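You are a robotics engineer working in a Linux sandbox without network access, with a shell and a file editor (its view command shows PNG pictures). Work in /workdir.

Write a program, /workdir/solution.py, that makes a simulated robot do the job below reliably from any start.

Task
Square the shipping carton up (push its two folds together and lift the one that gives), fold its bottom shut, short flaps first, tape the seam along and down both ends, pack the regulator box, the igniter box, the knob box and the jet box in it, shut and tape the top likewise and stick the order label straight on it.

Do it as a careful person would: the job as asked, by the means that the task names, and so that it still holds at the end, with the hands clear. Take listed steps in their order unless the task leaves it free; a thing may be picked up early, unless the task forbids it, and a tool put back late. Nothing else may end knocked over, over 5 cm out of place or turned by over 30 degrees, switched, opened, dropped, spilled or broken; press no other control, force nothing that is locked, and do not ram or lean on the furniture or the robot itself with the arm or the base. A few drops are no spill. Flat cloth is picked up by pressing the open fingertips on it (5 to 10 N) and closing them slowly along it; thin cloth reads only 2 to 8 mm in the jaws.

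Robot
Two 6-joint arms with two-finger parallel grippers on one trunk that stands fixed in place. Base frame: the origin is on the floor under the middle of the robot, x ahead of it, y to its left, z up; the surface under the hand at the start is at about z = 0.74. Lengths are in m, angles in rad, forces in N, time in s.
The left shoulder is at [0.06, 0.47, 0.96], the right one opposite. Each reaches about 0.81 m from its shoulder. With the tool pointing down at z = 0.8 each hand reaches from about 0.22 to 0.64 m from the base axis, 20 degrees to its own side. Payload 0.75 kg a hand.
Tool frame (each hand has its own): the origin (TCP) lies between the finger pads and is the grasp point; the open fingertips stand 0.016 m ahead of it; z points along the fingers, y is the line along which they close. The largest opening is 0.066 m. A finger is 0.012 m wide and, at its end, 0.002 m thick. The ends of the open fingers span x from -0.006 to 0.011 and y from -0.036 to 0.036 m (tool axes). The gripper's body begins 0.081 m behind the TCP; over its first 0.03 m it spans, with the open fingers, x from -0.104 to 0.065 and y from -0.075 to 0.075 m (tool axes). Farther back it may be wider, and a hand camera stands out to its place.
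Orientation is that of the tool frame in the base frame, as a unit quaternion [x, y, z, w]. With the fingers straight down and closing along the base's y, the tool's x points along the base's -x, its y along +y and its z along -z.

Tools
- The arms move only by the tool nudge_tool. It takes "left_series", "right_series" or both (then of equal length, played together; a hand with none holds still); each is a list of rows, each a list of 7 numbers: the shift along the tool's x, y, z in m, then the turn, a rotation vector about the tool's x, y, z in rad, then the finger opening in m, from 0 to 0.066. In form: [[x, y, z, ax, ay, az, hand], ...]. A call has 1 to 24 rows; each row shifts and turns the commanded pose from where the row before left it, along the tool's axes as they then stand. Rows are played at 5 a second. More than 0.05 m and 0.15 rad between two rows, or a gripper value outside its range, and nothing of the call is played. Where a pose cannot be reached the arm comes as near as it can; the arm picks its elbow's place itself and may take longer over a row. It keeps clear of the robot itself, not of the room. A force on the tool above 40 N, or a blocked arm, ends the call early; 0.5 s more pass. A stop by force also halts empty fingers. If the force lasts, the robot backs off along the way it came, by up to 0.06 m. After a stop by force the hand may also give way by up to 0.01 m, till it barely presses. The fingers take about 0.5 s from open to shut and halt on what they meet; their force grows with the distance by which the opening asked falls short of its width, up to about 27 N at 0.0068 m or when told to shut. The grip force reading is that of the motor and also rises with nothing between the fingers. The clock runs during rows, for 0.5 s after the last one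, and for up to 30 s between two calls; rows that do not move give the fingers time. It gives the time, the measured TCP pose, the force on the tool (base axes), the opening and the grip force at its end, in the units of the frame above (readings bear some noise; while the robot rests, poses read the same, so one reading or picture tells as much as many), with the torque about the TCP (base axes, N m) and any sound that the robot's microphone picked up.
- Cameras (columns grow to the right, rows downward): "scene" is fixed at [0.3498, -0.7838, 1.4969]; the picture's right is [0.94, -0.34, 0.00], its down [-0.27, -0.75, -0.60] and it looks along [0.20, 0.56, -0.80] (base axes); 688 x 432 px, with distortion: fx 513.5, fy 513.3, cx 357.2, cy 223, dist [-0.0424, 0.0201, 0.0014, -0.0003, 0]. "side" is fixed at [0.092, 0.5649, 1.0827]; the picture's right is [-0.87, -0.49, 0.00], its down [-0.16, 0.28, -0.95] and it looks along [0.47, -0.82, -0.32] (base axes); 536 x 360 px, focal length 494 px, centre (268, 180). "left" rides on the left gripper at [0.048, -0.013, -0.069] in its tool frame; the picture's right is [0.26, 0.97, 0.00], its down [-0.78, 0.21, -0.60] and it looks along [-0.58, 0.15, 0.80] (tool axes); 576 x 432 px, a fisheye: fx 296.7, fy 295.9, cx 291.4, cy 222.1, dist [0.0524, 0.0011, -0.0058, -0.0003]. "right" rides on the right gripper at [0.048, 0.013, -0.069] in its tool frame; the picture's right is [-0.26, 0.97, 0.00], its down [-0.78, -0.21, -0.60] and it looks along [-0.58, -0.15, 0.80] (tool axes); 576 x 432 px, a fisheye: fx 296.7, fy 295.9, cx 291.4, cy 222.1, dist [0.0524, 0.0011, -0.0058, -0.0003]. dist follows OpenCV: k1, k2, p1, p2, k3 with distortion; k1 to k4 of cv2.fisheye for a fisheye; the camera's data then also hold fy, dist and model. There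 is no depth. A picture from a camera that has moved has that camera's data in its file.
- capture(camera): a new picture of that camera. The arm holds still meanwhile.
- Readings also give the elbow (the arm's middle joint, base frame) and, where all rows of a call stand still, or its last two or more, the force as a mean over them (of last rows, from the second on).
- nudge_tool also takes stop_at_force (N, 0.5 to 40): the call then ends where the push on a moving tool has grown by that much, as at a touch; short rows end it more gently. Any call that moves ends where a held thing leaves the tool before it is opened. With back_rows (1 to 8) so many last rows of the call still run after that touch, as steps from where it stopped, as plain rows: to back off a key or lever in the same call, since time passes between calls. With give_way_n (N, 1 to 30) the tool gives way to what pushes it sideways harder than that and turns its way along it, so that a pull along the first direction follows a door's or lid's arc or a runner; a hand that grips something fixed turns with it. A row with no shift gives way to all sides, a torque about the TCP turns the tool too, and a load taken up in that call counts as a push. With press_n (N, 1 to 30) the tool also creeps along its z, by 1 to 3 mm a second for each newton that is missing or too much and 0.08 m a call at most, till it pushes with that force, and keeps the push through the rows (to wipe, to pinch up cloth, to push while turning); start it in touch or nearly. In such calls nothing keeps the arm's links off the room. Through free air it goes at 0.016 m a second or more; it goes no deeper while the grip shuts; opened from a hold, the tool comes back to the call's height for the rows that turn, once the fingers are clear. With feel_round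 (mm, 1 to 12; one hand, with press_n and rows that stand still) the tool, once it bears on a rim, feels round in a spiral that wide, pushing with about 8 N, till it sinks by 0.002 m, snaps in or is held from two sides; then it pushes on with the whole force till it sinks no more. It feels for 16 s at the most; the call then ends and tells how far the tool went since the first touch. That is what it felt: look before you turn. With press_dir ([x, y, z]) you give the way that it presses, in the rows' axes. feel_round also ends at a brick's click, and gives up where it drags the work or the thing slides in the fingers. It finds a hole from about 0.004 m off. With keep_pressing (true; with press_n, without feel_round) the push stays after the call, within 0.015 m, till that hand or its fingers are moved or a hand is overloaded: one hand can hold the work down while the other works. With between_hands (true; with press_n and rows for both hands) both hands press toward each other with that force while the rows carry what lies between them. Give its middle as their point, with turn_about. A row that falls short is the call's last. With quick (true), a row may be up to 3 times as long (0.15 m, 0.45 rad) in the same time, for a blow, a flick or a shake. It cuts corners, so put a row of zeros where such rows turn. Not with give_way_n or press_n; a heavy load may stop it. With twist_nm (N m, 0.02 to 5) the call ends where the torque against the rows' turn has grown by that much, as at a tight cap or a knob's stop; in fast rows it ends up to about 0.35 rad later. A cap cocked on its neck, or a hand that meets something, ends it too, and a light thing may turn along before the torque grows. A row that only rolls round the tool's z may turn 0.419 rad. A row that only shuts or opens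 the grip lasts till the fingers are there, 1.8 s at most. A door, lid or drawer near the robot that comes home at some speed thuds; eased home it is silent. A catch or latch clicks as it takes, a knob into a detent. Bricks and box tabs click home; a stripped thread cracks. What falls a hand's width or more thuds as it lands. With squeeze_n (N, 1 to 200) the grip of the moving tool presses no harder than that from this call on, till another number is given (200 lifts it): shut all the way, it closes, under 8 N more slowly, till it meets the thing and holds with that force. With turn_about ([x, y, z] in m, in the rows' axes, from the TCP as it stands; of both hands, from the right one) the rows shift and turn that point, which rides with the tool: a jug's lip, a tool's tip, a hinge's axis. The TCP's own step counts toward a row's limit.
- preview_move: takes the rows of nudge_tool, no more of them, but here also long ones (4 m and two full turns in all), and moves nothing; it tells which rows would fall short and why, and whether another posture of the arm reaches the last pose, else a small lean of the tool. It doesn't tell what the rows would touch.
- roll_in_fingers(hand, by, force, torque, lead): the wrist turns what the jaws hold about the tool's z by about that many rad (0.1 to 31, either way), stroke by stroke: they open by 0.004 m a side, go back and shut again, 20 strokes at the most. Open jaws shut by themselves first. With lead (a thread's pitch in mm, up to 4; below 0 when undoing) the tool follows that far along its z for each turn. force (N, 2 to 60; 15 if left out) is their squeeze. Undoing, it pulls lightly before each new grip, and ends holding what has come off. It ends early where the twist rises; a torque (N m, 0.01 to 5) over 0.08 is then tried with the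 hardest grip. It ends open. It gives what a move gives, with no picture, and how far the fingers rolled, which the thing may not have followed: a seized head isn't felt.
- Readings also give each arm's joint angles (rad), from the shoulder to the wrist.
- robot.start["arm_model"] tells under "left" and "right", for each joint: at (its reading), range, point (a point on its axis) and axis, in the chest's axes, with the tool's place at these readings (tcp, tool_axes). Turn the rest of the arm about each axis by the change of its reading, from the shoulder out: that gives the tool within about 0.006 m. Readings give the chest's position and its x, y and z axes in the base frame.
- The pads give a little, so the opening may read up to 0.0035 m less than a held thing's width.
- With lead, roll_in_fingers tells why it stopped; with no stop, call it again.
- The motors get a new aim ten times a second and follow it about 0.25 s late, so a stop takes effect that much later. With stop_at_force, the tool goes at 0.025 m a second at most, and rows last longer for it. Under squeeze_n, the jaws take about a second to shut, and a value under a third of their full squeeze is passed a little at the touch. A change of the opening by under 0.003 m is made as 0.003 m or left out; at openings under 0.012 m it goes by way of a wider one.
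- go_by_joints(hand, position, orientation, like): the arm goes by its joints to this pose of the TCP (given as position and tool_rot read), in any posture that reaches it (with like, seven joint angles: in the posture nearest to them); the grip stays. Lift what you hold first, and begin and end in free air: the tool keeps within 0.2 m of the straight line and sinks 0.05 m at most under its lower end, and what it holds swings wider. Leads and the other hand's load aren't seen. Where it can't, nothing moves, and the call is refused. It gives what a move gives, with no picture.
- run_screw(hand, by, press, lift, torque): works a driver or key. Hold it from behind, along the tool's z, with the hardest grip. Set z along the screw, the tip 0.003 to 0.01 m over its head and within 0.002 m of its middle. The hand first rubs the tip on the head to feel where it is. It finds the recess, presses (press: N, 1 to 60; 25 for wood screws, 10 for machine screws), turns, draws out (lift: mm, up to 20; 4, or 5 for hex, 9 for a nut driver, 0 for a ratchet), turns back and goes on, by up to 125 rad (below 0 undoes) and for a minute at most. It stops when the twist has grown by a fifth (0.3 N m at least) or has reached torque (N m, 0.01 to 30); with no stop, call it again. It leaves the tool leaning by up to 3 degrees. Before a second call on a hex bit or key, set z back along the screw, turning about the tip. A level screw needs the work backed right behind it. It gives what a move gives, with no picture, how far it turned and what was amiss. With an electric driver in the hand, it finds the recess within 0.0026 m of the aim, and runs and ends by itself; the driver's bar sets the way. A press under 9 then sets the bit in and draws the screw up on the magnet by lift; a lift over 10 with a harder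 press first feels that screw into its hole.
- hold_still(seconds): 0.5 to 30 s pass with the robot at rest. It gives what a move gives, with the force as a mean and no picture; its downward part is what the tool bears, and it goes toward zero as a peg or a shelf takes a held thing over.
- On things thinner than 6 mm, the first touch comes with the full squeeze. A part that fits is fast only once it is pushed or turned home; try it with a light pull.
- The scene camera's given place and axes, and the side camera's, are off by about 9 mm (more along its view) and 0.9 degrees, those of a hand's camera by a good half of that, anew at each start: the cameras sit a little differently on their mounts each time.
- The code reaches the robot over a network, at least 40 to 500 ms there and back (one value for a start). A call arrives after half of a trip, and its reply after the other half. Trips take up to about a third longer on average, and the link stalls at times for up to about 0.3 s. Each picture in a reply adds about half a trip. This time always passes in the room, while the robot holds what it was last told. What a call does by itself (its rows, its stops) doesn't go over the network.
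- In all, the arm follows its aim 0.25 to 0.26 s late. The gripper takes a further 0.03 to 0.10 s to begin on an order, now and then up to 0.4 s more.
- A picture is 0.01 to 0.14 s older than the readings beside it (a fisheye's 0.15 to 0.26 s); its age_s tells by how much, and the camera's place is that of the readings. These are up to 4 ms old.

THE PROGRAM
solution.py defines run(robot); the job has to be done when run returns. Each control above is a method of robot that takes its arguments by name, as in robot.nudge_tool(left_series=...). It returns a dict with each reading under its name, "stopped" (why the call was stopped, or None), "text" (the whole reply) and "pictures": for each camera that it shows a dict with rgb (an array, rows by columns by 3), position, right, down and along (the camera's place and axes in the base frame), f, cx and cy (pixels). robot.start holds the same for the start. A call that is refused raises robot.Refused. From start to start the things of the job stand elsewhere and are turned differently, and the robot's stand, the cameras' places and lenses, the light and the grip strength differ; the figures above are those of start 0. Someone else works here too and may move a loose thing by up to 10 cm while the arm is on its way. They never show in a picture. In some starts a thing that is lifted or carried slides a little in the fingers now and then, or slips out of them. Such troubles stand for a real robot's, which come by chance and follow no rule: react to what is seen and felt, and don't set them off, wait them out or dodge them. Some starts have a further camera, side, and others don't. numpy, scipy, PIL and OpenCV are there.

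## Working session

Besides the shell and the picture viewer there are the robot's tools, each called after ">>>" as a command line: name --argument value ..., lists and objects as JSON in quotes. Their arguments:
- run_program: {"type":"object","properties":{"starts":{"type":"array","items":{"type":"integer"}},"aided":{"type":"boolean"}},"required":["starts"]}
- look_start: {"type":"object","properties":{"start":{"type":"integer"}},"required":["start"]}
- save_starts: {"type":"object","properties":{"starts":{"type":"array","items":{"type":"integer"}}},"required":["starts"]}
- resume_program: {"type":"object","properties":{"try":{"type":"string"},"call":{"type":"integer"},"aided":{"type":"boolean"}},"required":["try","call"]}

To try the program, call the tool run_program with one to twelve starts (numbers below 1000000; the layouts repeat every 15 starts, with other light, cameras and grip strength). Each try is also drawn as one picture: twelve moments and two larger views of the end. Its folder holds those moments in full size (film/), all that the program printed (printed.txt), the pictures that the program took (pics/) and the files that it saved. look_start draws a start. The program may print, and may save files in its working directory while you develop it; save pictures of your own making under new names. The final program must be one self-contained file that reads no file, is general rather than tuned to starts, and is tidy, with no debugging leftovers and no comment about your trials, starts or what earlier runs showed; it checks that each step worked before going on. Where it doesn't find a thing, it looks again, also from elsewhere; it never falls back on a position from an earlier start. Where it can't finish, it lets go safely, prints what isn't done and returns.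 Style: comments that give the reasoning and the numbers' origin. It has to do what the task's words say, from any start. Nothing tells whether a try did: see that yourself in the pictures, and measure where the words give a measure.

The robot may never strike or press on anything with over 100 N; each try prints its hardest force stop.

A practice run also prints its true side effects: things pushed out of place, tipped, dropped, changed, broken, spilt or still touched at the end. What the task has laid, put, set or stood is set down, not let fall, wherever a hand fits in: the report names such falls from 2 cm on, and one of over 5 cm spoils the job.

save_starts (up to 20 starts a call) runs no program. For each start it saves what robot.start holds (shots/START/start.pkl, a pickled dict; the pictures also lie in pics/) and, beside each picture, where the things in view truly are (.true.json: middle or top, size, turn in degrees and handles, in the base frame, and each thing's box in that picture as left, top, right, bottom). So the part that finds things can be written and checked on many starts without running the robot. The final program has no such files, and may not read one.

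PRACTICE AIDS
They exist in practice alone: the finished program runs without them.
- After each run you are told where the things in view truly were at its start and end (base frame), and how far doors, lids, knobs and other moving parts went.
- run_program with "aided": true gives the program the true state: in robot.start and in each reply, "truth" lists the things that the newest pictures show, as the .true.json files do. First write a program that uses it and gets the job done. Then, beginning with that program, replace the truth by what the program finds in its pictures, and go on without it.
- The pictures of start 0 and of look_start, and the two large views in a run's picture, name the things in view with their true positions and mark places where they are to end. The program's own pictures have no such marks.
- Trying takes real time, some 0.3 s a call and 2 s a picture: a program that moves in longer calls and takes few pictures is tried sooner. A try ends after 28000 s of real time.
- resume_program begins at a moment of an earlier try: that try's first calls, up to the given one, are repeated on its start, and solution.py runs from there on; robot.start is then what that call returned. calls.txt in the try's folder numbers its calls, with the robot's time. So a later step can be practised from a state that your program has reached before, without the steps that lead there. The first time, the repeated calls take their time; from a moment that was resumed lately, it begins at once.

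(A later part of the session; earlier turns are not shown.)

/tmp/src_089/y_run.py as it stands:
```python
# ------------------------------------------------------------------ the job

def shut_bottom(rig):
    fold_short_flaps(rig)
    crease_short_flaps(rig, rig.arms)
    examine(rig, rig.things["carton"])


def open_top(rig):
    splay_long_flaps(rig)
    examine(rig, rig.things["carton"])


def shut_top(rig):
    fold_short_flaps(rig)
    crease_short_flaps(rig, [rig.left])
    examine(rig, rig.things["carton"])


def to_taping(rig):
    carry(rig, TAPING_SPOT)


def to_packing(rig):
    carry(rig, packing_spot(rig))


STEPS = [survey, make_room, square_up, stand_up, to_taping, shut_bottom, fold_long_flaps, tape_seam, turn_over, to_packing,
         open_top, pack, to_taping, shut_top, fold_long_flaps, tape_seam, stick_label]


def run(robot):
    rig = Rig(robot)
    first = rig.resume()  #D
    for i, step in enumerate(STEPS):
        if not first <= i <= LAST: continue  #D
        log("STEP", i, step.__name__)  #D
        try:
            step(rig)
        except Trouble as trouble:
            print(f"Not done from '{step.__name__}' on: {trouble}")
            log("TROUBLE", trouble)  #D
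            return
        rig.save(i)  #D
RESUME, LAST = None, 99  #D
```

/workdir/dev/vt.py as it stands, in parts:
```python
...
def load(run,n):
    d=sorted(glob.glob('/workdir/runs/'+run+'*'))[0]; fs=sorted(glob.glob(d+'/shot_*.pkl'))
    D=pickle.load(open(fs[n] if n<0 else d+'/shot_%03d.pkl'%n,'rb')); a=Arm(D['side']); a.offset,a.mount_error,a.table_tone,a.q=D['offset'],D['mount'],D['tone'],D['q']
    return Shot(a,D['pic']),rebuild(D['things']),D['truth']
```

```bash
cd /workdir; cat src/d_motion.py src/y_run.py
```

```text
# ------------------------------------------------------------------ motion

OPEN = 0.066
REACH = 0.595   # shoulder to wrist; the arm is straight at 0.606 and weak near it
REST = np.array([-0.1, -0.5, 1.7, 0, 1.3, 0])   # hand drawn in, high, on its own side

# The hand as balls (x, y, z, radius in the tool frame), after the robot's description:
# the fingers' rail, the depth camera on -x, the fisheye on +x, the motor and the wrist.
BODY = np.array([[0, y, -0.098, 0.02] for y in (-0.055, -0.028, 0, 0.028, 0.055)]
                + [[-0.082, 0, -0.112, 0.028], [-0.045, 0, -0.115, 0.02], [0.044, 0, -0.072, 0.024],
                   [0.04, 0, -0.105, 0.022], [0, 0, -0.135, 0.035], [0, 0, -0.17, 0.04]])
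FINGER = np.array([[0, 0.001, 0.011, 0.005], [0, 0.002, 0, 0.006], [0, 0.005, -0.015, 0.008],
                   [0, 0.009, -0.035, 0.012], [0, 0.014, -0.06, 0.018]])


def hand_balls(pose, gap, load=()):
    finger = FINGER + [0, gap / 2, 0, 0]
    balls = np.vstack([BODY, finger, finger * [1, -1, 1, 1], *load])
    return np.column_stack([pose[0] + balls[:, :3] @ pose[1].T, balls[:, 3]])


def clearance(balls, faces):
    """Least distance from any ball to any of the (rectangular) faces."""
    offset = balls[:, None, :3] - faces[:, 0]
    for edge in (faces[:, 1] - faces[:, 0], faces[:, 3] - faces[:, 0]):
        share = np.clip((offset * edge).sum(-1) / ((edge * edge).sum(-1) + 1e-12), 0, 1)
        offset = offset - share[..., None] * edge
    return (np.linalg.norm(offset, axis=-1) - balls[:, 3:]).min()


def spacing(balls, others):
    return (np.linalg.norm(balls[:, None, :3] - others[:, :3], axis=-1) - balls[:, 3:] - others[:, 3]).min()


def body_clearance(balls):
    """Least distance to the robot's base plate and the arms' feet. The robot halts a hand 6 mm short of them."""
    plate = np.hypot(np.maximum(balls[:, 0] - 0.18, 0), np.maximum(balls[:, 2] - 0.835, 0)) - balls[:, 3]
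    return min(plate.min(), spacing(balls, np.array([[*level(p, 0.85), 0.11] for p in SHOULDER.values()])))


def friction_band(side, q):
    """Reading less command at which each joint comes to rest, after turning up and after turning down.

    Friction sets the band's width; the shoulder also sags, the more the farther the hand is out."""
    _, wrist, tcp, _ = links(side, q)
    out = np.linalg.norm(level((wrist + tcp) / 2 - SHOULDER[side])) - 0.39
    middle = np.array([0, 0.2 + 3.2 * out, -0.1, 0, 0.15, 0])
    half = np.array([0.17, 1.0 + 1.4 * out, 0.45, 0.2, 0.25, 0.22])
    return np.radians([middle - half, middle + half])


class Arm:
    """One arm. All poses are true ones: the joints' readings plus the offsets that survey() finds."""

    def __init__(self, side):
        self.side, self.sign = side, 1 if side == "left" else -1
        self.offset, self.mount_error, self.table_tone = np.zeros(6), np.zeros(6), None
        self.grip, self.held, self.load = OPEN, None, ()   # load: the held thing as balls in the tool frame
        self.way = np.zeros(6, int)   # for each joint: 1 if it last turned downward

    def read(self, reply):
        self.q = np.delete(reply[self.side + "_joint angles"], 2)
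        self.gap = reply[self.side + "_finger_gap"]
        self.force = np.array(reply[self.side + "_contact_force"])

    @property
    def pose(self):
        return forward(self.side, self.q + self.offset)

    @property
    def aim(self):
        """Where the hand was last meant to be. What it presses on keeps it from there."""
        return forward(self.side, self.aim_q + self.offset)

    def postures(self, poses, start=None):
        """The ways to pass through all poses without a jump, each as an array of joint readings."""
        if max(np.linalg.norm(p - R[:, 2] * HAND - SHOULDER[self.side]) for p, R in poses) > REACH + 0.008 * (start is not None):
            return []
        if start is None and any(p[0] < 0.36 and body_clearance(hand_balls((p, R), OPEN)) < 0.014 for p, R in poses):
            return []
        found = []
        for q in inverse(self.side, poses[0]) if start is None else [start + self.offset]:
            chain = []
            for pose in poses:
                q = advance(self.side, q, pose)
                if q is None:
                    break
                chain.append(q - self.offset)
            else:
                margin = 0.06 * (start is None)
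                if np.all((chain > RANGE[:, 0] + margin) & (chain < RANGE[:, 1] - margin)):
                    found.append(np.array(chain))
        return found

    def reaches(self, poses):
        """Whether the arm can follow the poses with its wrist well bent forward. Near straight, it whirls."""
        return any(chain[:, 4].min() > 0.25 for chain in self.postures(poses))

    def eased(self, pose):
        """The pose, leaned about its fingertips toward the shoulder just as far as the arm's reach requires."""
        tips = offset(pose, back=-0.016)[0]
        axis = unit(np.cross(pose[1][:, 2], tips - SHOULDER[self.side]))
        for lean in np.arange(0, 45, 0.5):
            leaned = tipped(tips, turn(axis, lean) @ pose[1])
            if np.linalg.norm(offset(leaned, back=HAND)[0] - SHOULDER[self.side]) < REACH - 0.012:
                return leaned
        return pose

    def balls(self, q):
        elbow, wrist, tcp, R = links(self.side, q + self.offset)
        forearm = [[*(wrist + (elbow - wrist) * s), 0.04] for s in np.linspace(0, 1, 6)]
        return np.vstack([hand_balls((tcp, R), self.grip, self.load), forearm])

    def rows(self, chain):
        """Rows for nudge_tool that lead along joint postures, with the friction allowed for."""
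        rows = []
        for q in chain:
            moved = np.abs(q - self.aim_q) > 0.0015
            self.way = np.where(moved, q < self.aim_q, self.way)
            self.aim_q = np.where(moved, q, self.aim_q)
            p, R = forward(self.side, q - friction_band(self.side, q)[self.way, range(6)])
            shift, spin = self.sent[1].T @ (p - self.sent[0]), rotvec(self.sent[1].T @ R)
            shift *= min(1, 0.049 / (np.linalg.norm(shift) + 1e-12))
            spin *= min(1, 0.148 / (np.linalg.norm(spin) + 1e-12))
            self.sent = self.sent[0] + self.sent[1] @ shift, self.sent[1] @ rot(spin)
            rows.append([*map(float, shift), *map(float, spin), float(self.grip)])
        return rows

    def restart(self):
        """Take the reading as the command, as the robot does after a stop."""
        self.aim_q, self.sent = self.q.copy(), forward(self.side, self.q)

    def settle(self, before):
        """After a move in free air the joints that moved lie at the edge of their friction band.
        Counting from there makes the next move take out whatever miss is left."""
        band, sent = friction_band(self.side, self.q), nearest(self.side, self.sent, self.q)
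        lag = np.clip(self.q - (self.q if sent is None else sent), *band)
        lag = np.where((self.q - before) * (1 - 2 * self.way) > 0.006, band[self.way, range(6)], lag)
        self.aim_q, self.sent = self.q.copy(), forward(self.side, self.q - lag)


class Stopped(Trouble):
    """The robot ended a move early."""


class Rig:
    """Both arms, and the things that they have to keep clear of."""

    def __init__(self, robot):
        self.robot, self.things, self.packed, self.fixed, self.heard = robot, {}, {}, ROOM, ""
        self.front = self.edge = None   # where the table ends toward the robot and toward its left
        self.gun_home, self.strip_whole = None, False
        self.left, self.right = self.arms = Arm("left"), Arm("right")
        self.truth = {}  #D
        self.call("hold_still", seconds=0.5)
        for arm in self.arms:
            arm.restart()

    def call(self, name, **arguments):
        reply = getattr(self.robot, name)(**arguments)
        self.debug(reply)  #D
        self.heard += " ".join(re.findall(r"heard:.*", reply["text"]))
        if "left_joint angles" in reply:
            for arm in self.arms:
                arm.read(reply)
        return reply

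    def play(self, chains, touching=()):
        """Lead arms along joint postures, together; the other arm holds still."""
        before = {arm: arm.q.copy() for arm in chains}
        first, stops, count = 0, 0, max(map(len, chains.values())) + 1
        while first < count:
            steps = range(first, min(first + 24, count))
            series = {arm.side + "_series": arm.rows([chains[arm][min(i, len(chains[arm]) - 1)] for i in steps])
                      if arm in chains else [[0.0] * 6 + [float(arm.grip)]] * len(steps) for arm in self.arms}
            reply = self.call("nudge_tool", **series)
            stop = reply["stopped"] or "out of reach" in reply["text"] and "a pose was out of reach"
            first += len(steps)
            if stop:
                self.report(chains, reply)  #D
                log(*[l[:300] for l in reply["text"].split("\n") if "reach" in l or "stopped" in l], [a.q.round(2) for a in chains])  #D
                for arm in self.arms:
                    arm.restart()
                # The robot also stops when a flap that merely slid between the fingers comes out of them,
                # and when friction in the joints adds to an intended push and the sum reads 40 N.
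                row, stops = re.search(r"row (\d+)", stop), stops + 1
                slid = "left the tool" in stop and not any(arm.held for arm in self.arms)
                pushed = "force" in stop and touching
                for arm in self.arms:
                    if "left the tool" in stop and f"{arm.side} hand" in stop:
                        arm.held, arm.load = None, ()
                if not row or stops > 3 or not (slid or pushed):
                    raise Stopped(stop)
                first = steps[0] + int(row[1]) + (4 if pushed else 0)
        self.report(chains, reply)  #D
        for arm in chains:
            if arm not in touching:
                arm.settle(before[arm])

    def follow(self, paths, touching=()):
        """Lead hands along equally many poses, a row to each; more where a joint would have to turn fast."""
        for _ in range(4):
            paths = {arm: path if arm.held or arm.postures(path, arm.aim_q) else list(map(arm.eased, path))
                     for arm, path in paths.items()}
            chains = {arm: arm.postures(path, arm.aim_q) for arm, path in paths.items()}
            if not all(chains.values()):
                log("NO CHAIN", [(a.side, a.aim_q, p[0][0], p[-1][0]) for a, p in paths.items() if not chains[a]])  #D
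                raise Trouble("a hand cannot follow its path")
            fast = np.max([np.abs(np.diff([arm.aim_q, *chains[arm][0]], axis=0)).max(1) for arm in paths], axis=0) > 0.25
            if not fast.any():
                break
            paths = {arm: [p for a, b, more in zip([arm.aim] + path, path, fast) for p in between(a, b, count=1 + more)]
                     for arm, path in paths.items()}
        self.play({arm: chain[0] for arm, chain in chains.items()}, touching)

    def go(self, goals, step=0.02, touching=(), exact=False):
        """Move hands straight to poses. With 'exact', a miss of over 2 mm is taken out afterwards."""
        count = max(len(between(arm.aim, goal, step)) for arm, goal in goals.items())
        self.follow({arm: between(arm.aim, goal, count=count) for arm, goal in goals.items()}, touching)
        if exact and any(np.linalg.norm(arm.pose[0] - goal[0]) > 0.002 for arm, goal in goals.items()):
            self.go(goals, step, touching)

    def shift(self, moves, **how):
        self.go({arm: (arm.aim[0] + move, arm.aim[1]) for arm, move in moves.items()}, **how)

    def jaws(self, gaps):
        for arm, gap in gaps.items():
            arm.grip = gap
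        reply = self.call("nudge_tool", **{arm.side + "_series": [[0.0] * 6 + [float(arm.grip)]] * 3 for arm in self.arms})
        log("jaws", [(a.side[0], round(a.gap * 1000, 1)) for a in gaps], reply["stopped"] or "")  #D
        if reply["stopped"]:
            for arm in self.arms:
                arm.restart()

    def grasp(self, arm, thing, thinnest, thickest, load=()):
        """Shut the jaws and check by their opening that the thing is between them."""
        self.jaws({arm: 0})
        if not thinnest <= arm.gap <= thickest:
            raise Trouble(f"the {thing.name} was not gripped")
        arm.held, arm.load = thing, load

    def release(self, arm, gap):
        arm.held, arm.load = None, ()
        self.jaws({arm: min(gap, OPEN)})

    def back_off(self, *arms):
        """After a mishap: lower what is still held until it rests on something, let go, and draw the hands away."""
        for arm in arms:
            with suppress(Trouble):
                while arm.held and TABLE < arm.aim[0][2] > arm.pose[0][2] - 0.012:
                    self.shift({arm: -Z * 0.012}, step=0.004, touching=[arm])
            self.release(arm, arm.gap + 0.02)
        for arm in arms:
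            with suppress(Trouble):
                self.go({arm: offset(arm.pose, Z * 0.01)}, 0.01)   # A hand that still presses would drag along what it touches.
                self.go({arm: offset(arm.aim, Z * 0.01, 0.05)}, 0.01)
                out = level(arm.aim[0] - SHOULDER[arm.side])
                self.shift({arm: Z * max(1.03 - arm.aim[0][2], 0) - unit(out) * max(np.linalg.norm(out) - 0.52, 0)})
        self.rest(*arms)

    def faces(self, *skip):
        skip += self.left.held, self.right.held
        return np.concatenate([self.fixed] + [t.solid() for t in self.things.values() if t not in skip])

    def other(self, arm):
        return self.arms[arm is self.left]

    def room(self, arm):
        """A function that gives how far this arm, in a posture, is from the things and the other arm."""
        faces, others = self.faces(), self.other(arm).balls(self.other(arm).q)

        def free(q):
            balls = arm.balls(q)
            return min(clearance(balls, faces), spacing(balls, others), body_clearance(balls))
        return free

    def travel(self, arm, goal):
        """Go to a posture through free air, joint by joint, arching over or round what is in the way."""
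        if spacing(arm.balls(goal), self.other(arm).balls(self.other(arm).q)) < 0.015:
            self.rest(self.other(arm))
        start, free = arm.aim_q, self.room(arm)
        s, straightest = np.linspace(0, 1, 25), min(0.4, start[2], goal[2]) - 0.001
        need = np.minimum(0.03, np.minimum(free(start) + 0.2 * s, free(goal) + 0.2 * (1 - s)) - 0.004)
        best = -np.inf, None
        for arch in sorted(product((0, -0.3), np.arange(0, -0.9, -0.1), (0, 0.3, -0.3)), key=np.linalg.norm):
            def path(s, arch=arch):
                return start + np.outer(s, goal - start) + np.outer(np.sin(np.pi * s), [*arch, 0, 0, 0])
            margin = min(min(free(q) - n, q[2] - straightest, 3 - q[2]) for q, n in zip(path(s), need))
            best = max(best, (margin, path), key=lambda b: b[0])
            if margin >= 0:
                break
        log("travel", arm.side, goal.round(1), np.round(arch, 1), round(best[0], 3))  #D
        if best[0] < -0.025:
            raise Trouble(f"no free way for the {arm.side} arm")
        fine = best[1](np.linspace(0, 1, 121))
        poses = [forward(arm.side, q) for q in fine]
        cost = np.cumsum([0] + [max(np.linalg.norm(b[0] - a[0]) / 0.035, np.linalg.norm(rotvec(a[1].T @ b[1])) / 0.13,
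                                    np.abs(k - q).max() / 0.15) for a, b, q, k in zip(poses, poses[1:], fine, fine[1:])])
        marks = np.linspace(0, cost[-1], int(cost[-1]) + 3)[1:]
        self.play({arm: best[1](np.interp(marks, cost + np.arange(121) * 1e-9, np.linspace(0, 1, 121)))})
        if np.abs(arm.q - goal).max() > 0.3:
            raise Trouble(f"the {arm.side} arm ended in another posture")

    def choose(self, arm, options):
        """Of options (cost, poses, tag), take the cheapest that the arm can follow.
        Returns its tag and the posture to begin in. A wrist bent backward counts extra."""
        best = np.inf, None, None
        for cost, poses, tag in sorted(options, key=lambda option: option[0]):
            if cost >= best[0]:
                break
            for chain in arm.postures(through(poses, 0.03, 0.15)):
                total = cost + 0.02 * np.abs(chain[0] - arm.q).sum() + 0.5 * (chain[0][4] < 0) + (np.abs(chain[:, 4]).min() < 0.2)
                best = min(best, (total, tag, chain[0]), key=lambda b: b[0])
        if best[2] is None:
            raise Trouble(f"the {arm.side} hand cannot reach")
        return best[1:]

    def approach(self, arm, options, gap):
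        """Choose among options, go to the first pose with the jaws at 'gap', and return the tag."""
        tag, q = self.choose(arm, options)
        arm.grip = gap
        self.travel(arm, q)
        return tag

    def rest(self, *arms):
        for arm in arms:
            if np.abs(arm.q - REST).max() > 0.1:
                self.travel(arm, REST)

    def look(self, arm):
        """A picture from where the hand is, once the soft joints have come to rest."""
        self.call("hold_still", seconds=0.5)
        picture = self.call("capture", camera=arm.side)["pictures"][arm.side]
        self.keep(arm, picture)  #D
        return Shot(arm, picture)

    def view(self, arm, eye, target, roll=0):
        """A picture of a target from about 'eye', with the hand rolled about so far from its easy posture."""
        arm.grip = OPEN
        free, options = self.room(arm), []
        # The fingers fill the picture's lower half, so the target is put 13 degrees above the middle.
        own = frame([-0.39, 0.1 * arm.sign, 0.914], Y)
        for back, extra in product((0, 0.04, 0.08, 0.12), (0, 25, -25, 50, -50)):
            place = eye + unit(SHOULDER[arm.side] + Z * 0.2 - eye) * back
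            gaze = unit(target - place)
            R = turn(gaze, roll + extra) @ frame(gaze, left_of(place - SHOULDER[arm.side])) @ own.T
            pose = place - R @ [0.048, -0.013 * arm.sign, -0.069], R
            options += [(back + abs(extra) / 500, q[0]) for q in arm.postures([pose]) if q[0][4] > 0.2]
        for _, q in sorted(options, key=lambda option: option[0]):
            if free(q) > 0.025:
                self.travel(arm, q)
                return self.look(arm)
        raise Trouble(f"the {arm.side} camera finds no place to look from")

    def debug(self, r):  #D
        self.clock = r.get("clock", getattr(self, "clock", 0))  #D
        self.now = {t["name"].replace("shipping carton ", "").replace("shipping ", ""): t for t in r.get("truth", [])} or getattr(self, "now", {})  #D
        self.truth.update(self.now)  #D
        for l in r["text"].split("\n"):  #D
            if l.startswith("heard"): log("   ", l[:100])  #D
    def report(self, chains, r):  #D
        for a in chains:  #D
            log(round(self.clock), a.side[0], a.pose[0], "miss", ((a.pose[0] - a.aim[0]) * 1000).round(), np.degrees(rotvec(a.pose[1] @ a.aim[1].T)).round(), "F", a.force.round(), "g", round(a.gap * 1000, 1), (r["stopped"] or "")[:90], "SHORT" * ("out of reach" in r["text"]))  #D
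    def state(self, tag=""):  #D
        t = self.now; c = t.get("carton")  #D
        s = " ".join(f"{''.join(w[0] for w in k.split())}={v['now']:.0f}" for k, v in sorted(t.items()) if "now" in v and abs(v["now"]) > 1.5 and k != "back wall")  #D
        if c: log("   >>", tag, c["centre"], c["yaw"], c["tilt"], s, *[(t[k]["centre"], t[k]["yaw"], t[k]["tilt"]) for k in t if k == tag])  #D
    def save(self, name):  #D
        things = {k: (t.pose, t.z, getattr(t, "upright", None)) for k, t in self.things.items()}  #D
        rest = {k: v for k, v in self.__dict__.items() if k not in ("robot", "things", "left", "right", "arms", "packed")}; rest["done"] = list(self.packed)  #D
        pickle.dump((things, rest, [dict(a.__dict__, held=a.held and a.held.name) for a in self.arms]), open(f"state_{name}.pkl", "wb")); log("SAVED", name, "clock", self.clock)  #D
    def resume(self):  #D
        if not RESUME: return 0  #D
        found = [pickle.load(open(f, "rb")) for run in RESUME[0].split() for f in glob.glob(f"/workdir/runs/{run}*/state_{RESUME[1]}.pkl")]  #D
        things, rest, arms = min(found, key=lambda d: abs(d[1]["clock"] - self.clock) + 10 * np.abs(d[2][0]["q"] - self.left.q).sum() + 10 * np.abs(d[2][1]["q"] - self.right.q).sum())  #D
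        if abs(rest["clock"] - self.clock) > 4: raise SystemExit(f"wrong call: clock {self.clock} for {rest['clock']}")  #D
        self.__dict__.update(rest)  #D
        for a, d in zip(self.arms, arms): a.__dict__.update(d); a.load = a.load or ()  #D
        self.things = rebuild(things); self.packed = {n: Box(n) for n in BOXES if n not in self.things}  #D
        for a in self.arms: a.held = self.things.get(a.held) if isinstance(a.held, str) else None  #D
        return RESUME[2] if len(RESUME) > 2 else RESUME[1] + 1  #D
    def keep(self, arm, picture):  #D
        self.count = getattr(self, "count", 0) + 1  #D
        log("shot", self.count, arm.side, arm.q.round(2))  #D
        pickle.dump(dict(side=arm.side, q=arm.q.copy(), pic=picture, truth=self.now, offset=arm.offset, mount=arm.mount_error, tone=arm.table_tone, things={k: (t.pose, t.z, getattr(t, 'upright', None)) for k, t in self.things.items()}), open(f"shot_{self.count:03d}.pkl", "wb"))  #D
def rebuild(things):  #D
    out, fresh = {}, {e[0].name: e[0] for e in wanted()}  #D
    for k, (pose, z, upright) in things.items():  #D
        t = fresh[k] if len(pose) == 3 else Thing("carton", "card", lying, pose, detail=20) if len(pose) == 4 else Carton(upright, pose, 0)  #D
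        t.pose, t.z, out[k] = np.array(pose), z, t  #D
    return out  #D


# ------------------------------------------------------------------ the job

def given(*functions, **arguments):
    return [partial(function, **arguments) for function in functions]


# Each step with the check that looks whether it has worked. A check also brings the things' poses up to date.
JOB = [("find the things", survey, lambda rig: rig.edge is not None),
       ("make room", make_room, has_room),
       ("square the carton", square_up, squared),
       ("stand it bottom up", stand_up, stands),
       ("place it for taping", *given(carry, stands_at, spot=taping_spot)),
       ("fold the short bottom flaps", shut_short_flaps, short_flaps_in),
       ("shut and tape the bottom", seal, sealed),
       ("turn the carton over", turn_over, is_upright),
       ("place it for packing", *given(carry, stands_at, spot=packing_spot)),
       ("open its top wide", splay_long_flaps, long_flaps_out),
       *[(f"pack the {name}", *given(pack, packed, name=name)) for name in PACKING],
       ("place it for taping again", *given(carry, stands_at, spot=taping_spot)),
       ("fold the short top flaps", shut_short_flaps, short_flaps_in),
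       ("shut and tape the top", seal, sealed),
       ("stick the label on", stick_label, labelled),
       ("put the tape gun back", return_gun, gun_at_home)]
ATTEMPTS = 5


def accomplish(rig, name, step, check):
    """Do a step until its check holds. Things may be moved or slip meanwhile, so a mishap only leads to a new look."""
    for _ in range(ATTEMPTS):
        try:
            step(rig)
        except Trouble as trouble:
            print(f"Mishap in '{name}': {trouble}")
            log("MISHAP", trouble)  #D
            rig.back_off(*rig.arms)
        if check(rig):
            return
        log("AGAIN", name); print("again:", name)  #D
    raise Trouble(f"it did not work in {ATTEMPTS} attempts")


def run(robot):
    rig = Rig(robot)
    first = rig.resume()  #D
    for i, entry in enumerate(JOB):
        if not first <= i <= LAST: continue  #D
        log("STEP", i, entry[0])  #D
        try:
            accomplish(rig, *entry)
        except (Trouble, robot.Refused) as trouble:
            print(f"Gave up: {trouble}. Not done:", "; ".join(name for name, _, _ in JOB[i:]))
            log("TROUBLE", trouble)  #D
            with suppress(Trouble, robot.Refused):
                rig.back_off(*rig.arms)
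            return
        rig.save(i)  #D
    rig.rest(*rig.arms)
RESUME, LAST = None, 99  #D
```

View /workdir/runs/109_start26/film.png

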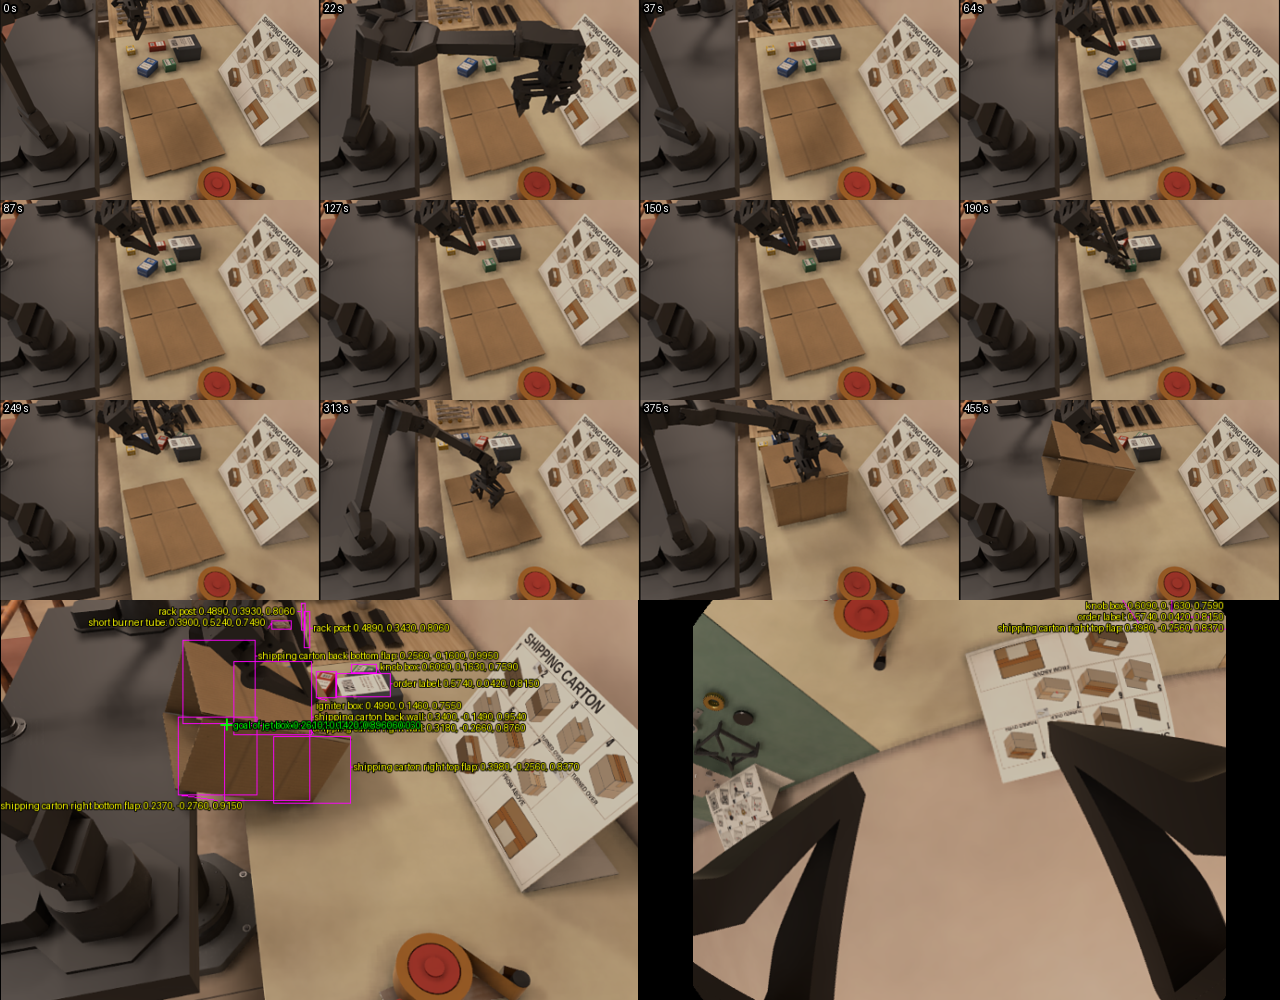

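```bash
cd /workdir; ls runs/109_start26/film; cat runs/109_start26/printed.txt | tail -20 | cut -c1-300; sed -n '190,206p' runs/109_start26/calls.txt | cut -c1-200; RUN=109_start26 dev/lg . 200 | awk '/STEP 2/{exit} 1' | grep -E "~|STEP|MISHAP|locate.*box" | tail -40
```

```text
00_0s.png
01_22s.png
02_37s.png
03_64s.png
04_87s.png
05_127s.png
06_150s.png
07_190s.png
08_249s.png
09_313s.png
10_375s.png
11_455s.png
Mishap in 'make room': the knob box sits askew in the fingers
again: make room
Gave up: the carton is not to be made out. Not done: stand it bottom up; place it for taping; fold the short bottom flaps; shut and tape the bottom; turn the carton over; place it for packing; open its top wide; pack the regulator box; pack the igniter box; pack the knob box; pack the jet box; place
190 384.8 s nudge_tool
191 385.9 s hold_still
192 386.0 s capture
193 391.3 s nudge_tool
194 392.9 s nudge_tool
195 394.7 s nudge_tool
196 396.8 s nudge_tool
197 402.4 s nudge_tool
198 406.0 s nudge_tool
199 407.4 s nudge_tool
200 409.1 s nudge_tool
201 410.7 s nudge_tool
202 411.8 s hold_still
203 411.9 s capture
204 416.4 s nudge_tool
205 417.5 s hold_still
206 417.6 s capture
STEP 1 make room
 locate regulator box [0.95 40] [0.398 -0.043 46.703] moved [0.393 0.292 -0.863]
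 ~ 125 regulator box [14 23 89] 2
 ~ 127 regulator box [9 219 8] -48
 ~ 132 regulator box [-22 -7 -81] 0
 ~ 133 regulator box [3 1 -3] 1
 ~ 135 regulator box [-1 2 -15] 0
 locate regulator box [0.95 40] [0.396 0.196 3.928] moved [1.448 0.869 3.928]
 locate igniter box [0.8 45] [0.468 0.12 -0.497] moved [-0.4 -0.582 0.057]
 ~ 154 igniter box [-27 1 92] 0
 ~ 159 igniter box [70 47 6] -119; short heat tent [86 0 0] -1
 ~ 160 igniter box [-3 1 -3] 0
 ~ 164 igniter box [-10 -18 -81] 0
 ~ 166 igniter box [-2 -4 -14] -1
 locate igniter box [0.94 51] [0.497 0.148 239.413] moved [-2.772 -2.215 -0.587]
 locate knob box [0.75 48] [0.495 -0.047 5.484] moved [-0.153 0.097 -0.697]
MISHAP the knob box sits askew in the fingers
 ~ 209 short heat tent [-86 0 0] 1
 locate regulator box [1 48] [0.396 0.196 4.056] moved [-0.794 -0.17 0.128]
 locate igniter box [0.9 36] [0.498 0.148 239.47] moved [0.801 -0.106 0.057]
 locate knob box [0.89 41] [0.499 -0.048 -0.392] moved [3.701 -0.659 -5.876]
 locate jet box [0.91 39] [0.333 0.116 93.257] moved [-0.859 0.426 -0.372]
 locate knob box [0.91 60] [0.499 -0.049 -3.374] moved [0.155 -0.862 -2.389]
 ~ 236 knob box [-59 20 69] 0
 ~ 241 knob box [117 232 3] -27; short heat tent [172 0 0] -2
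 ~ 242 knob box [3 3 0] -1
 ~ 246 knob box [43 -42 -58] 1
 ~ 247 knob box [1 -1 -14] -1
 locate knob box [0.7 42] [0.609 0.163 322.089] moved [3.524 -2.34 -7.911]
 locate jet box [0.74 37] [0.334 0.12 93.871] moved [1.23 3.508 0.591]
 ~ 271 jet box [0 -1 99] -1
 ~ 275 jet box [-35 50 1] -94; short burner tube [0 60 0] -1
 ~ 280 jet box [0 1 -87] 0
 ~ 282 jet box [-1 -1 -15] 1
 locate jet box [0.76 38] [0.302 0.165 -0.847] moved [-3.318 0.189 -0.847]
 ~ 290 short burner tube [0 -60 0] 1; short heat tent [-172 0 0] 2
 locate regulator box [0.98 49] [0.396 0.196 4.057] moved [0.436 0.558 0.041]
 locate igniter box [0.91 42] [0.498 0.148 240.053] moved [0.082 0.011 0.572]
 locate knob box [0.83 38] [0.608 0.164 322.231] moved [-0.845 1.727 0.142]
 locate jet box [0.81 25] [0.302 0.165 -0.847] moved [0 0 0]Exception ignored on flushing sys.stdout:
BrokenPipeError: [Errno 32] Broken pipe
```

```bash
cd /workdir; cat src/c_models.py; cat src/e_survey.py
```

```text
# ------------------------------------------------------- the things' shapes
# Half sizes of the carton: 0.24 x 0.17 inside, of 3.5 mm card. The long flaps hinge
# one thickness further out than the short ones, so that they close over them.

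HALF_LONG, HALF_SHORT, CARD, FLAP = 0.12, 0.085, 0.0035, 0.085
HINGE_LONG, HINGE_SHORT = 0.0505, 0.047   # from the middle of the walls


def sleeve(angle, lower, upper):
    """Faces of the carton's tube, whose short walls stand at 'angle' to the long ones.

    x runs along the long walls and z along the tube; the origin is its middle. 'lower' and 'upper'
    give how far the flaps at each end are folded inward, for the walls at -y, +x, +y and -x."""
    w = heading(angle) * HALF_SHORT
    corners = [X * HALF_LONG * i + w * j for i, j in ((-1, -1), (1, -1), (1, 1), (-1, 1))]
    faces = []
    for k in range(4):
        a, b = corners[k], corners[(k + 1) % 4]
        along, hinge = unit(b - a), (HINGE_LONG, HINGE_SHORT)[k % 2]
        out = -left_of(along)
        for skin in (0, CARD):
            faces.append([p + out * skin + Z * hinge * s for p, s in ((a, -1), (b, -1), (b, 1), (a, 1))])
            for s, fold in ((-1, lower[k]), (1, upper[k])):
                root = out * skin * cos(fold) + Z * s * (hinge + skin * sin(fold))
                tip = root + (Z * s * cos(fold) - out * sin(fold)) * FLAP
                c, d = a + along * 0.002, b - along * 0.002
                faces.append([c + root, d + root, d + tip, c + tip])
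    return np.array(faces)


def lying(angle):
    """The tube on a long wall; the origin lies under the middle of that wall."""
    faces = sleeve(angle, [0] * 4, [0] * 4) + heading(angle) * HALF_SHORT + Y * CARD
    return faces[..., [0, 2, 1]]


def lying_tube(place, angle):
    return Thing("carton", "card", lying, [*place[:3], angle], detail=20)


def flat_carton(pose=(0, 0, -90)):
    """The carton as it comes: the folded tube gapes by 2 degrees. Its heading points to the right."""
    faces = lying(2)
    return Thing("carton", "card", lambda: faces, pose, detail=24)


class Carton(Thing):
    """The squared carton: upright on its shut bottom, or bottom up on the edges of its top flaps.
    After place and heading, its pose holds the walls' angle and the folds of the four upper flaps.

    t runs along the seam toward the robot's left, v across it, away from the robot."""

    def __init__(self, upright, place, course, angle=90, flaps=(0, 0, 0, 0)):
        self.upright = upright
        super().__init__("carton", "card", self.sides, [*place[:2], course, angle, *flaps],
                         TABLE + HINGE_LONG + (0.002 if upright else FLAP), detail=20)

    def sides(self, angle, *upper):
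        return sleeve(angle, [90 * self.upright] * 4, upper)

    def solid(self):
        """Splayed flaps are measured to 12 degrees only, and a touch from above tips the empty carton over."""
        folds = self.pose[[4, 6]]
        return np.concatenate([self.faces(), self.altered([4, 6], np.where(folds < -8, np.minimum(folds - 6, -32), folds)).faces()])

    @property
    def t(self):
        return heading(self.pose[2])

    @property
    def v(self):
        return -left_of(self.t)

    def at(self, along=0.0, across=0.0, up=0.0):
        """A point measured from the middle of the shut upper face."""
        return (self.centre + self.t * along - heading(self.pose[2] + self.pose[3]) * across
                + Z * (HINGE_LONG + 0.0025 + up))


BOXES = {"regulator box": ("blue", (0.090, 0.055, 0.038)), "igniter box": ("red", (0.085, 0.045, 0.030)),
         "knob box": ("green", (0.052, 0.052, 0.038)), "jet box": ("yellow", (0.050, 0.040, 0.026))}


class Box(Thing):
    """One of the boxes to pack. Its heading is that of its longer side; 'up' tells which of its measures is upright."""

    def __init__(self, name, up=2):
        colour, measures = BOXES[name]
        self.size = (*np.delete(measures, up), measures[up])
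        self.symmetry = 90 if self.size[0] == self.size[1] else 180
        super().__init__(name, colour, self.sides, [0, 0, 0], swing=self.symmetry / 2)

    def sides(self):
        return cuboid(np.multiply(self.size, (-0.5, -0.5, 0)), np.multiply(self.size, (0.5, 0.5, 1)))


LABEL_HALF, LABEL_Z = np.array([0.057, 0.038]), 0.815


def label_shape():
    return np.array([[[i * LABEL_HALF[0], j * LABEL_HALF[1], 0] for i, j in ((-1, -1), (1, -1), (1, 1), (-1, 1))]])


# The label lies on a black feeder and sticks out of its front by 24 mm.
FEEDER = cuboid((-0.033, -0.06, TABLE - LABEL_Z), (0.085, 0.06, 0))

HUB = np.array([0.035, 0.011, 0])         # the middle of the tape gun's roll, which is 54 mm in radius
ROLLER = np.array([0.1415, -0.0505, 0])   # its pressing roller, 12 mm in radius


# How the gun can lie: its roll about its length, how steeply it then rises toward the head, and the height of its middle.
GUN_RESTS = {0: (0, 0.029), 180: (3.7, 0.027), -90: (22, 0.05), 90: (7, 0.045)}


class Gun(Thing):
    """The tape gun; x runs from the handle to the head and z along the roll's hub. Only its red parts are fitted:
    the handle and the hub's upper face, of which the steel frame leaves only a crescent if the gun lies hub down."""

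    def __init__(self, roll=0, swing=90):
        (rise, height), hub = GUN_RESTS[roll], HUB + Z * 0.025 * cos(roll)
        self.roll, self.lie = roll, turn(Y, -rise) @ turn(X, roll)
        red = list(cuboid((-0.152, -0.026, -0.015), (-0.048 if roll == 180 else -0.028, -0.006, 0.014)))
        for first in {0: range(0, 360, 45), 180: (22, 67, 112)}.get(roll, ()):
            red.append([hub + Y * 0.015] + [hub + heading(first + 22.5 * k) * 0.038 for k in range(3)])
        red = np.array(red) @ self.lie.T
        bulk = np.concatenate([cuboid((-0.019, -0.043, -0.029), (0.089, 0.065, 0.029)),
                               cuboid((0.08, -0.063, -0.029), (0.154, -0.01, 0.029))]) @ self.lie.T
        super().__init__("tape gun", "red", lambda: red, [0, 0, 15], TABLE + height, swing=swing, bulk=bulk,
                         heart=red[:6].mean((0, 1)) if roll else hub)

    def handle(self, x):
        """Where the fingers take the handle from above, with their tips clear of the table."""
        return level(self.centre + self.axes @ self.lie @ [x, -0.016, 0], TABLE + 0.022)


def board(x, y, course):
    """The instruction board, an A3 sheet that leans back by 30 degrees, from the middle of its foot."""
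    foot, half, up = np.array([x, y, TABLE]), heading(course + 90) * 0.21, (heading(course) * sin(30) + Z * cos(30)) * 0.297
    return np.array([foot - half, foot + half, foot + half + up, foot - half + up])


# The table top, and the board as near as the flat carton leaves room for; survey() finds its true place.
ROOM = np.array([[[0.2, -1, TABLE], [1, -1, TABLE], [1, 1, TABLE], [0.2, 1, TABLE]], board(0.64, -0.25, 0)])


# ------------------------------------------------------- finding the things

# Places of the camera, what it looks at and the hand's roll. They cover the table and
# differ much in the wrist's three angles, whose offsets could not be told apart otherwise.
VIEWS = {"right": [((0.36, -0.30, 1.18), (0.46, -0.24), -70), ((0.44, -0.50, 1.15), (0.53, -0.55), 0),
                   ((0.50, -0.60, 1.06), (0.47, -0.40), -110), ((0.28, -0.55, 1.04), (0.50, -0.42), 40),
                   ((0.48, -0.34, 1.10), (0.45, -0.26), 110), ((0.36, -0.10, 1.08), (0.45, -0.25), 160),
                   ((0.38, -0.12, 1.08), (0.45, 0.04), 0)],
         "left": [((0.36, 0.20, 1.16), (0.47, 0.13), 40), ((0.50, 0.34, 1.06), (0.46, 0.12), 100),
                  ((0.28, 0.32, 1.04), (0.47, 0.13), -30), ((0.48, 0.20, 1.10), (0.45, 0.10), -110),
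                  ((0.34, 0.04, 1.08), (0.45, 0.12), -160), ((0.35, 0.04, 1.10), (0.45, -0.16), 20),
                  ((0.48, 0.12, 1.05), (0.45, -0.10), 70)]}
BOX_ZONE = (0.24, 0.72, -0.2, 0.45)


def wanted():
    """The things of the job, each with the zone to search."""
    label = Thing("label", "paper", label_shape, [0, 0, 0], LABEL_Z, bulk=FEEDER)
    return [(flat_carton(), (0.25, 0.8, -0.6, 0.1)), *[(Box(name), BOX_ZONE) for name in BOXES],
            (label, (0.42, 0.78, -0.08, 0.42)), (Gun(), (0.3, 0.8, -0.85, -0.3))]


def convincing(fit):
    """Labels on the boxes and shadows spoil up to a third of a true outline."""
    return fit[0] > 0.6 and fit[1] > 25


def survey(rig):
    """Look over the table with both hands, find the things and calibrate the arms on them."""
    shots, missing = [], wanted()
    rig.rest(rig.left)
    for shift in (np.zeros(3), np.array([0.04, 0.06, 0.04]), np.array([0, -0.08, 0.04])):
        for arm in (rig.right, rig.left):
            for eye, target, roll in VIEWS[arm.side]:
                shot, known = rig.view(arm, eye + shift, level(target + shift[:2], TABLE), roll), list(rig.things.values())
                if known and align(shot, known):
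                    shots.append(shot)
                    calibrate(shots, known, 0.01)
                for entry in list(missing):
                    if convincing(find([shot], *entry)):
                        rig.things[entry[0].name] = entry[0]
                        missing.remove(entry)
                if rig.things and not known:
                    shots.append(shot)
            rig.rest(arm)
        if not rig.things:
            continue
        for thing in rig.things.values():   # A first sighting may have shown only part of it.
            locate(shots, thing)
        for slack in (0.01, 0.003, 0.001):
            calibrate(shots, list(rig.things.values()), slack)
        for shot in shots:
            shot.slack[:] = 0
        tally = calibrate(shots, list(rig.things.values()), 0)
        log("survey", [np.degrees(a.offset).round(1) for a in rig.arms], (tally[..., 0].sum(1) / np.maximum(tally[..., 1].sum(1), 1)).round(1), tally.sum(0).tolist())  #D
        # What fits badly in most shots was mistaken, or has been moved meanwhile.
        for thing, (fits, shown) in zip(list(rig.things.values()), tally.sum(0)):
            if fits < 0.5 * shown:
                missing += [entry for entry in wanted() if entry[0].name == rig.things.pop(thing.name, thing).name]
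        for entry in list(missing):
            if convincing(find(shots[-14:], *entry)):
                rig.things[entry[0].name] = entry[0]
                missing.remove(entry)
        if not missing:
            rig.front, rig.edge = table_edges(shots)
            log('edges', rig.front, rig.edge)  #D
            # Racks on the neighbouring bench stand 0.124 high, from 0.07 beyond the edge.
            racks = cuboid((0.3, rig.edge + 0.07, TABLE), (0.7, rig.edge + 0.3, TABLE + 0.124))
            rig.fixed = np.array([ROOM[0], find_board(shots), *racks])
            return
    raise Trouble("not found: " + ", ".join(entry[0].name for entry in missing))


def poll(shots, colour, points):
    """For each point: in what share of the shots that show it, it has a colour."""
    pixels = [shot.pixels(points) for shot in shots]
    return (sum(sample(shot.colour(colour), p) for shot, p in zip(shots, pixels))
            / (sum(sample(shot.lit, p) for shot, p in zip(shots, pixels)) + 0.1))


def table_edges(shots):
    """Where the table's colour ends toward the robot and toward the neighbouring bench."""
    def end(points):
        return points[0, np.cumsum(np.percentile(poll(shots, "table", points), 80, axis=0) - 0.4).argmax()]
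    return (end(grid(np.arange(0.34, 0.18, -0.004), np.arange(-0.5, 0.22, 0.01), TABLE).swapaxes(0, 1))[0],
            end(grid(np.arange(0.32, 0.7, 0.01), np.arange(0.2, 0.55, 0.004), TABLE))[1])


def find_board(shots):
    """The instruction board's foot is the line on the table with paper behind it and none before it."""
    places = np.array(list(product(np.arange(0.62, 0.86, 0.008), np.arange(-0.4, -0.1, 0.02), range(-24, 25, 3))))
    ahead = np.array([heading(course) for course in places[:, 2]])[:, None] * 0.008
    foot = np.array([np.linspace(*board(*place)[:2], 15) for place in places])
    contrast = (poll(shots, "paper", foot + ahead) - poll(shots, "paper", foot - ahead)).mean(1)
    log("board", places[contrast.argmax()], contrast.max())  #D
    return board(*places[contrast.argmax()]) if contrast.max() > 0.3 else ROOM[1]


def merit(fit):
    """By how many the outline's points that fit outnumber the others; 0 if that does not convince."""
    return fit[1] * (2 - 1 / fit[0]) if convincing(fit) else 0


def locate(shots, thing):
    """Bring a thing's pose up to date; it may have been moved by 10 cm. Returns the merit of the fit."""
    start = thing.pose.copy()
    best = refine(shots, thing, (12, 8, 4, 3)), thing.pose.copy()
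    if best[0][0] < 0.8:
        thing.pose = start.copy()
        x, y = start[:2] + thing.faces().mean((0, 1))[:2] - thing.centre[:2]
        fit = find(shots, thing, (x - 0.16, x + 0.16, y - 0.16, y + 0.16))
        best = max(best, (fit, thing.pose), key=lambda b: b[0][0] * b[0][1])
    thing.pose = best[1] if convincing(best[0]) else start
    log("   locate", thing.name, np.round(best[0], 2), thing.pose, "moved", (thing.pose - start)[:3] * [1000, 1000, 1])  #D
    return merit(best[0])


def confirm(rig, arm, thing):
    """A last look from just above a thing, before it is touched. It takes out what the arm's calibration leaves.
    From this near, glare may hide half of an outline; the other half does if the thing has not moved."""
    planned, shots = thing.pose.copy(), [rig.look(arm)]
    limit = 0.02 if locate(shots, thing) else 0.006 * (np.array(refine(shots, thing)) > (0.4, 18)).all()
    if np.linalg.norm(thing.pose[:2] - planned[:2]) >= limit:
        raise Trouble(f"the {thing.name} is not where it was")
    thing.pose[2] = planned[2] + wrap(thing.pose[2] - planned[2], getattr(thing, "symmetry", 360))


def sight(rig, arm, thing):
    """Look at a thing from above, and from other sides if it is not seen from there."""
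    middle, shots = thing.faces().mean((0, 1)), []
    for back, aside, height, roll in ((0.07, 0, 0.3, 0), (0.05, 0.1, 0.36, 90), (0.1, -0.12, 0.34, -90), (0, 0, 0.4, 170)):
        toward = unit(level(SHOULDER[arm.side] - middle))
        shots.append(rig.view(arm, middle + toward * back + left_of(toward) * aside + Z * height, middle, roll))
        if locate(shots[-1:], thing) or len(shots) > 1 and locate(shots, thing):
            return shots[-1]
    raise Trouble(f"the {thing.name} is not to be seen")


def refit_long_flaps(shots, carton):
    """A long flap may have been bent farther than a fit can follow, so other angles are tried for each."""
    for index in (4, 6):
        options = [carton] + [carton.altered(index, angle) for angle in range(-60, 61, 15)]
        merits = [merit(refine(shots, option, (6, 3))) * (1.1 if option is carton else 1) for option in options]
        carton = options[np.argmax(merits)]
    return carton


def examine(rig, *guesses):
    """Look at the opened carton from both sides, and again from elsewhere if need be.
    Of some guesses at its state, the one that fits best is taken as the carton. Returns it and the shots."""
    middle = guesses[0].faces().mean((0, 1))
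    for back, aside, height in ((0.1, 0.24, 0.27), (0.16, 0.2, 0.33), (0.02, 0.28, 0.3)):
        shots = [rig.view(arm, middle + [-back, aside * arm.sign, height], middle) for arm in rig.arms]
        scores = [locate(shots, guess) for guess in guesses]
        log("   scores", np.round(scores))  #D
        if max(scores):
            carton = guesses[np.argmax(scores)]
            rig.things["carton"] = refit_long_flaps(shots, carton) if isinstance(carton, Carton) else carton
            log("   flaps", rig.things["carton"].pose[3:].round())  #D
            rig.state("truth")  #D
            return rig.things["carton"], shots
    raise Trouble("the carton is not to be made out")
```

```bash
cd /workdir; cat dev/ar.py; cat dev/vt.py | head -40; python3 - <<'E'
import pickle,glob
import numpy as np
np.set_printoptions(precision=3,suppress=True)
for f in sorted(glob.glob('runs/109*/state_2.pkl')+glob.glob('runs/103*/state_2.pkl')):
    t,r,a=pickle.load(open(f,'rb'))
    print(f.split('/')[1], t['label'][0], t['carton'][0])
E
```

```text
"""arrangement from a saved survey"""
exec(open('/workdir/dev/vt.py').read())
def rig_of(run,n=0):
    t,r,a=pickle.load(open(f'/workdir/runs/{run}/state_{n}.pkl','rb'))
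    rig=Rig.__new__(Rig); rig.__dict__.update(r); rig.left,rig.right=rig.arms=Arm('left'),Arm('right')
    for x,d in zip(rig.arms,a): x.__dict__.update(d)
    rig.things=rebuild(t); rig.packed={}; return rig
"""offline helpers"""
import sys,json,os,glob
for f in sorted(glob.glob('/workdir/src/[a-y]_*.py')): exec(compile(open(f).read(),f,'exec'))
def log(*a):
    if VERB: print(*a)
VERB=False
def shot(arm,q,pic): arm.q=np.array(q); return Shot(arm,pic)
def draw(s,things,sc=0.48):
    im=np.clip(s.rgb[...,::-1],0,255).astype(np.uint8).copy()
    for t in things:
        i,px,nr=s.outline(t)
        if len(i)<8: continue
        off,cl=s.edges(t,px,nr,3)
        for a,g in zip(px,(cl>0.2)&(np.abs(off)<2)): cv2.circle(im,tuple(a.round().astype(int)),1,(0,255,0) if g else (255,0,255),-1)
    return cv2.resize(im,None,fx=sc,fy=sc,interpolation=cv2.INTER_AREA)
def sheet(ims,cols):
    ims=list(ims)
    while len(ims)%cols: ims.append(ims[0]*0)
    cv2.imwrite('/tmp/m.png',np.vstack([np.hstack(ims[i:i+cols]) for i in range(0,len(ims),cols)]))
def true_pose(T,t):
    k={'label':'order label','tape gun':'red tape gun'}.get(t.name,t.name); v=T[k]; yaw=v['yaw']+(90 if 'box' in k or 'label' in k else 0)
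    return np.array([*v['centre'][:2],yaw])
def err(T,t):
    e=t.pose[:3]-true_pose(T,t); e[2]=wrap(e[2],90 if t.name=='knob box' else 180); return (e*[1000,1000,1]).round(1)
class Replay:
    """gives a run's stored shots in turn"""
    def __init__(s,run):
        s.files=sorted(glob.glob(f'/workdir/runs/{run}/shot_*.pkl')); s.things={}; s.left,s.right=s.arms=Arm('left'),Arm('right'); s.T={}; s.shots=[]
    def rest(s,*a): pass
    def view(s,arm,*a):
        d=pickle.load(open(s.files.pop(0),'rb')); s.T.update(d['truth']); s.shots.append(shot(arm,d['q'],d['pic'])); return s.shots[-1]
def load(run,n):
    d=sorted(glob.glob('/workdir/runs/'+run+'*'))[0]; fs=sorted(glob.glob(d+'/shot_*.pkl'))
    D=pickle.load(open(fs[n] if n<0 else d+'/shot_%03d.pkl'%n,'rb')); a=Arm(D['side']); a.offset,a.mount_error,a.table_tone,a.q=D['offset'],D['mount'],D['tone'],D['q']
    return Shot(a,D['pic']),rebuild(D['things']),D['truth']
103_start15 [ 0.538  0.066 -2.257] [  0.432  -0.22  -75.806  93.211]
103_start16 [ 0.565  0.302 -8.422] [  0.414  -0.073 -75.871  93.226]
103_start17 [ 0.57   0.089 -0.284] [  0.454  -0.204 -82.232  93.081]
103_start18 [0.565 0.144 0.032] [  0.457  -0.162 -75.807  93.176]
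103_start19 [0.626 0.139 0.196] [  0.499  -0.178 -90.171  92.972]
103_start2 [ 0.569  0.089 -0.386] [  0.459  -0.182 -84.761  92.721]
103_start21 [ 0.6    0.099 -6.291] [  0.436  -0.145 -68.297  93.156]
103_start22 [0.569 0.194 0.147] [  0.435  -0.114 -90.068  92.289]
103_start23 [  0.669   0.169 -17.374] [  0.452  -0.194 -84.567  92.454]
103_start24 [ 0.572  0.135 -0.708] [  0.452  -0.161 -82.55   92.832]
103_start25 [  0.532   0.23  -17.433] [  0.447  -0.171 -92.962  92.698]
103_start26 [0.572 0.044 0.197] [  0.431  -0.22  -83.135  92.911]
109_start15 [ 0.537  0.065 -2.428] [  0.435  -0.218 -76.205  93.31 ]
109_start22 [0.569 0.194 0.224] [  0.439  -0.116 -89.697  92.106]
109_start25 [  0.532   0.23  -17.444] [  0.445  -0.172 -94.032  92.676]
109_start26 [0.572 0.044 0.187] [  0.436  -0.226 -84.583  92.661]
109_start27 [0.565 0.131 1.672] [  0.408  -0.132 -77.402  93.107]
109_start28 [ 0.567  0.045 -7.542] [  0.457  -0.214 -76.563  92.738]
109_start29 [ 0.571  0.138 -8.091] [  0.425  -0.132 -85.372  92.877]
109_start30 [ 0.538  0.063 -2.584] [  0.431  -0.219 -76.637  93.606]
109_start31 [ 0.565  0.302 -8.331] [  0.412  -0.072 -75.543  92.774]
109_start32 [ 0.57   0.089 -0.337] [  0.456  -0.201 -82.719  93.171]
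109_start33 [ 0.566  0.14  -0.329] [  0.453  -0.136 -76.644  92.89 ]
109_start34 [0.627 0.14  0.135] [  0.5    -0.178 -88.97   93.206]
```

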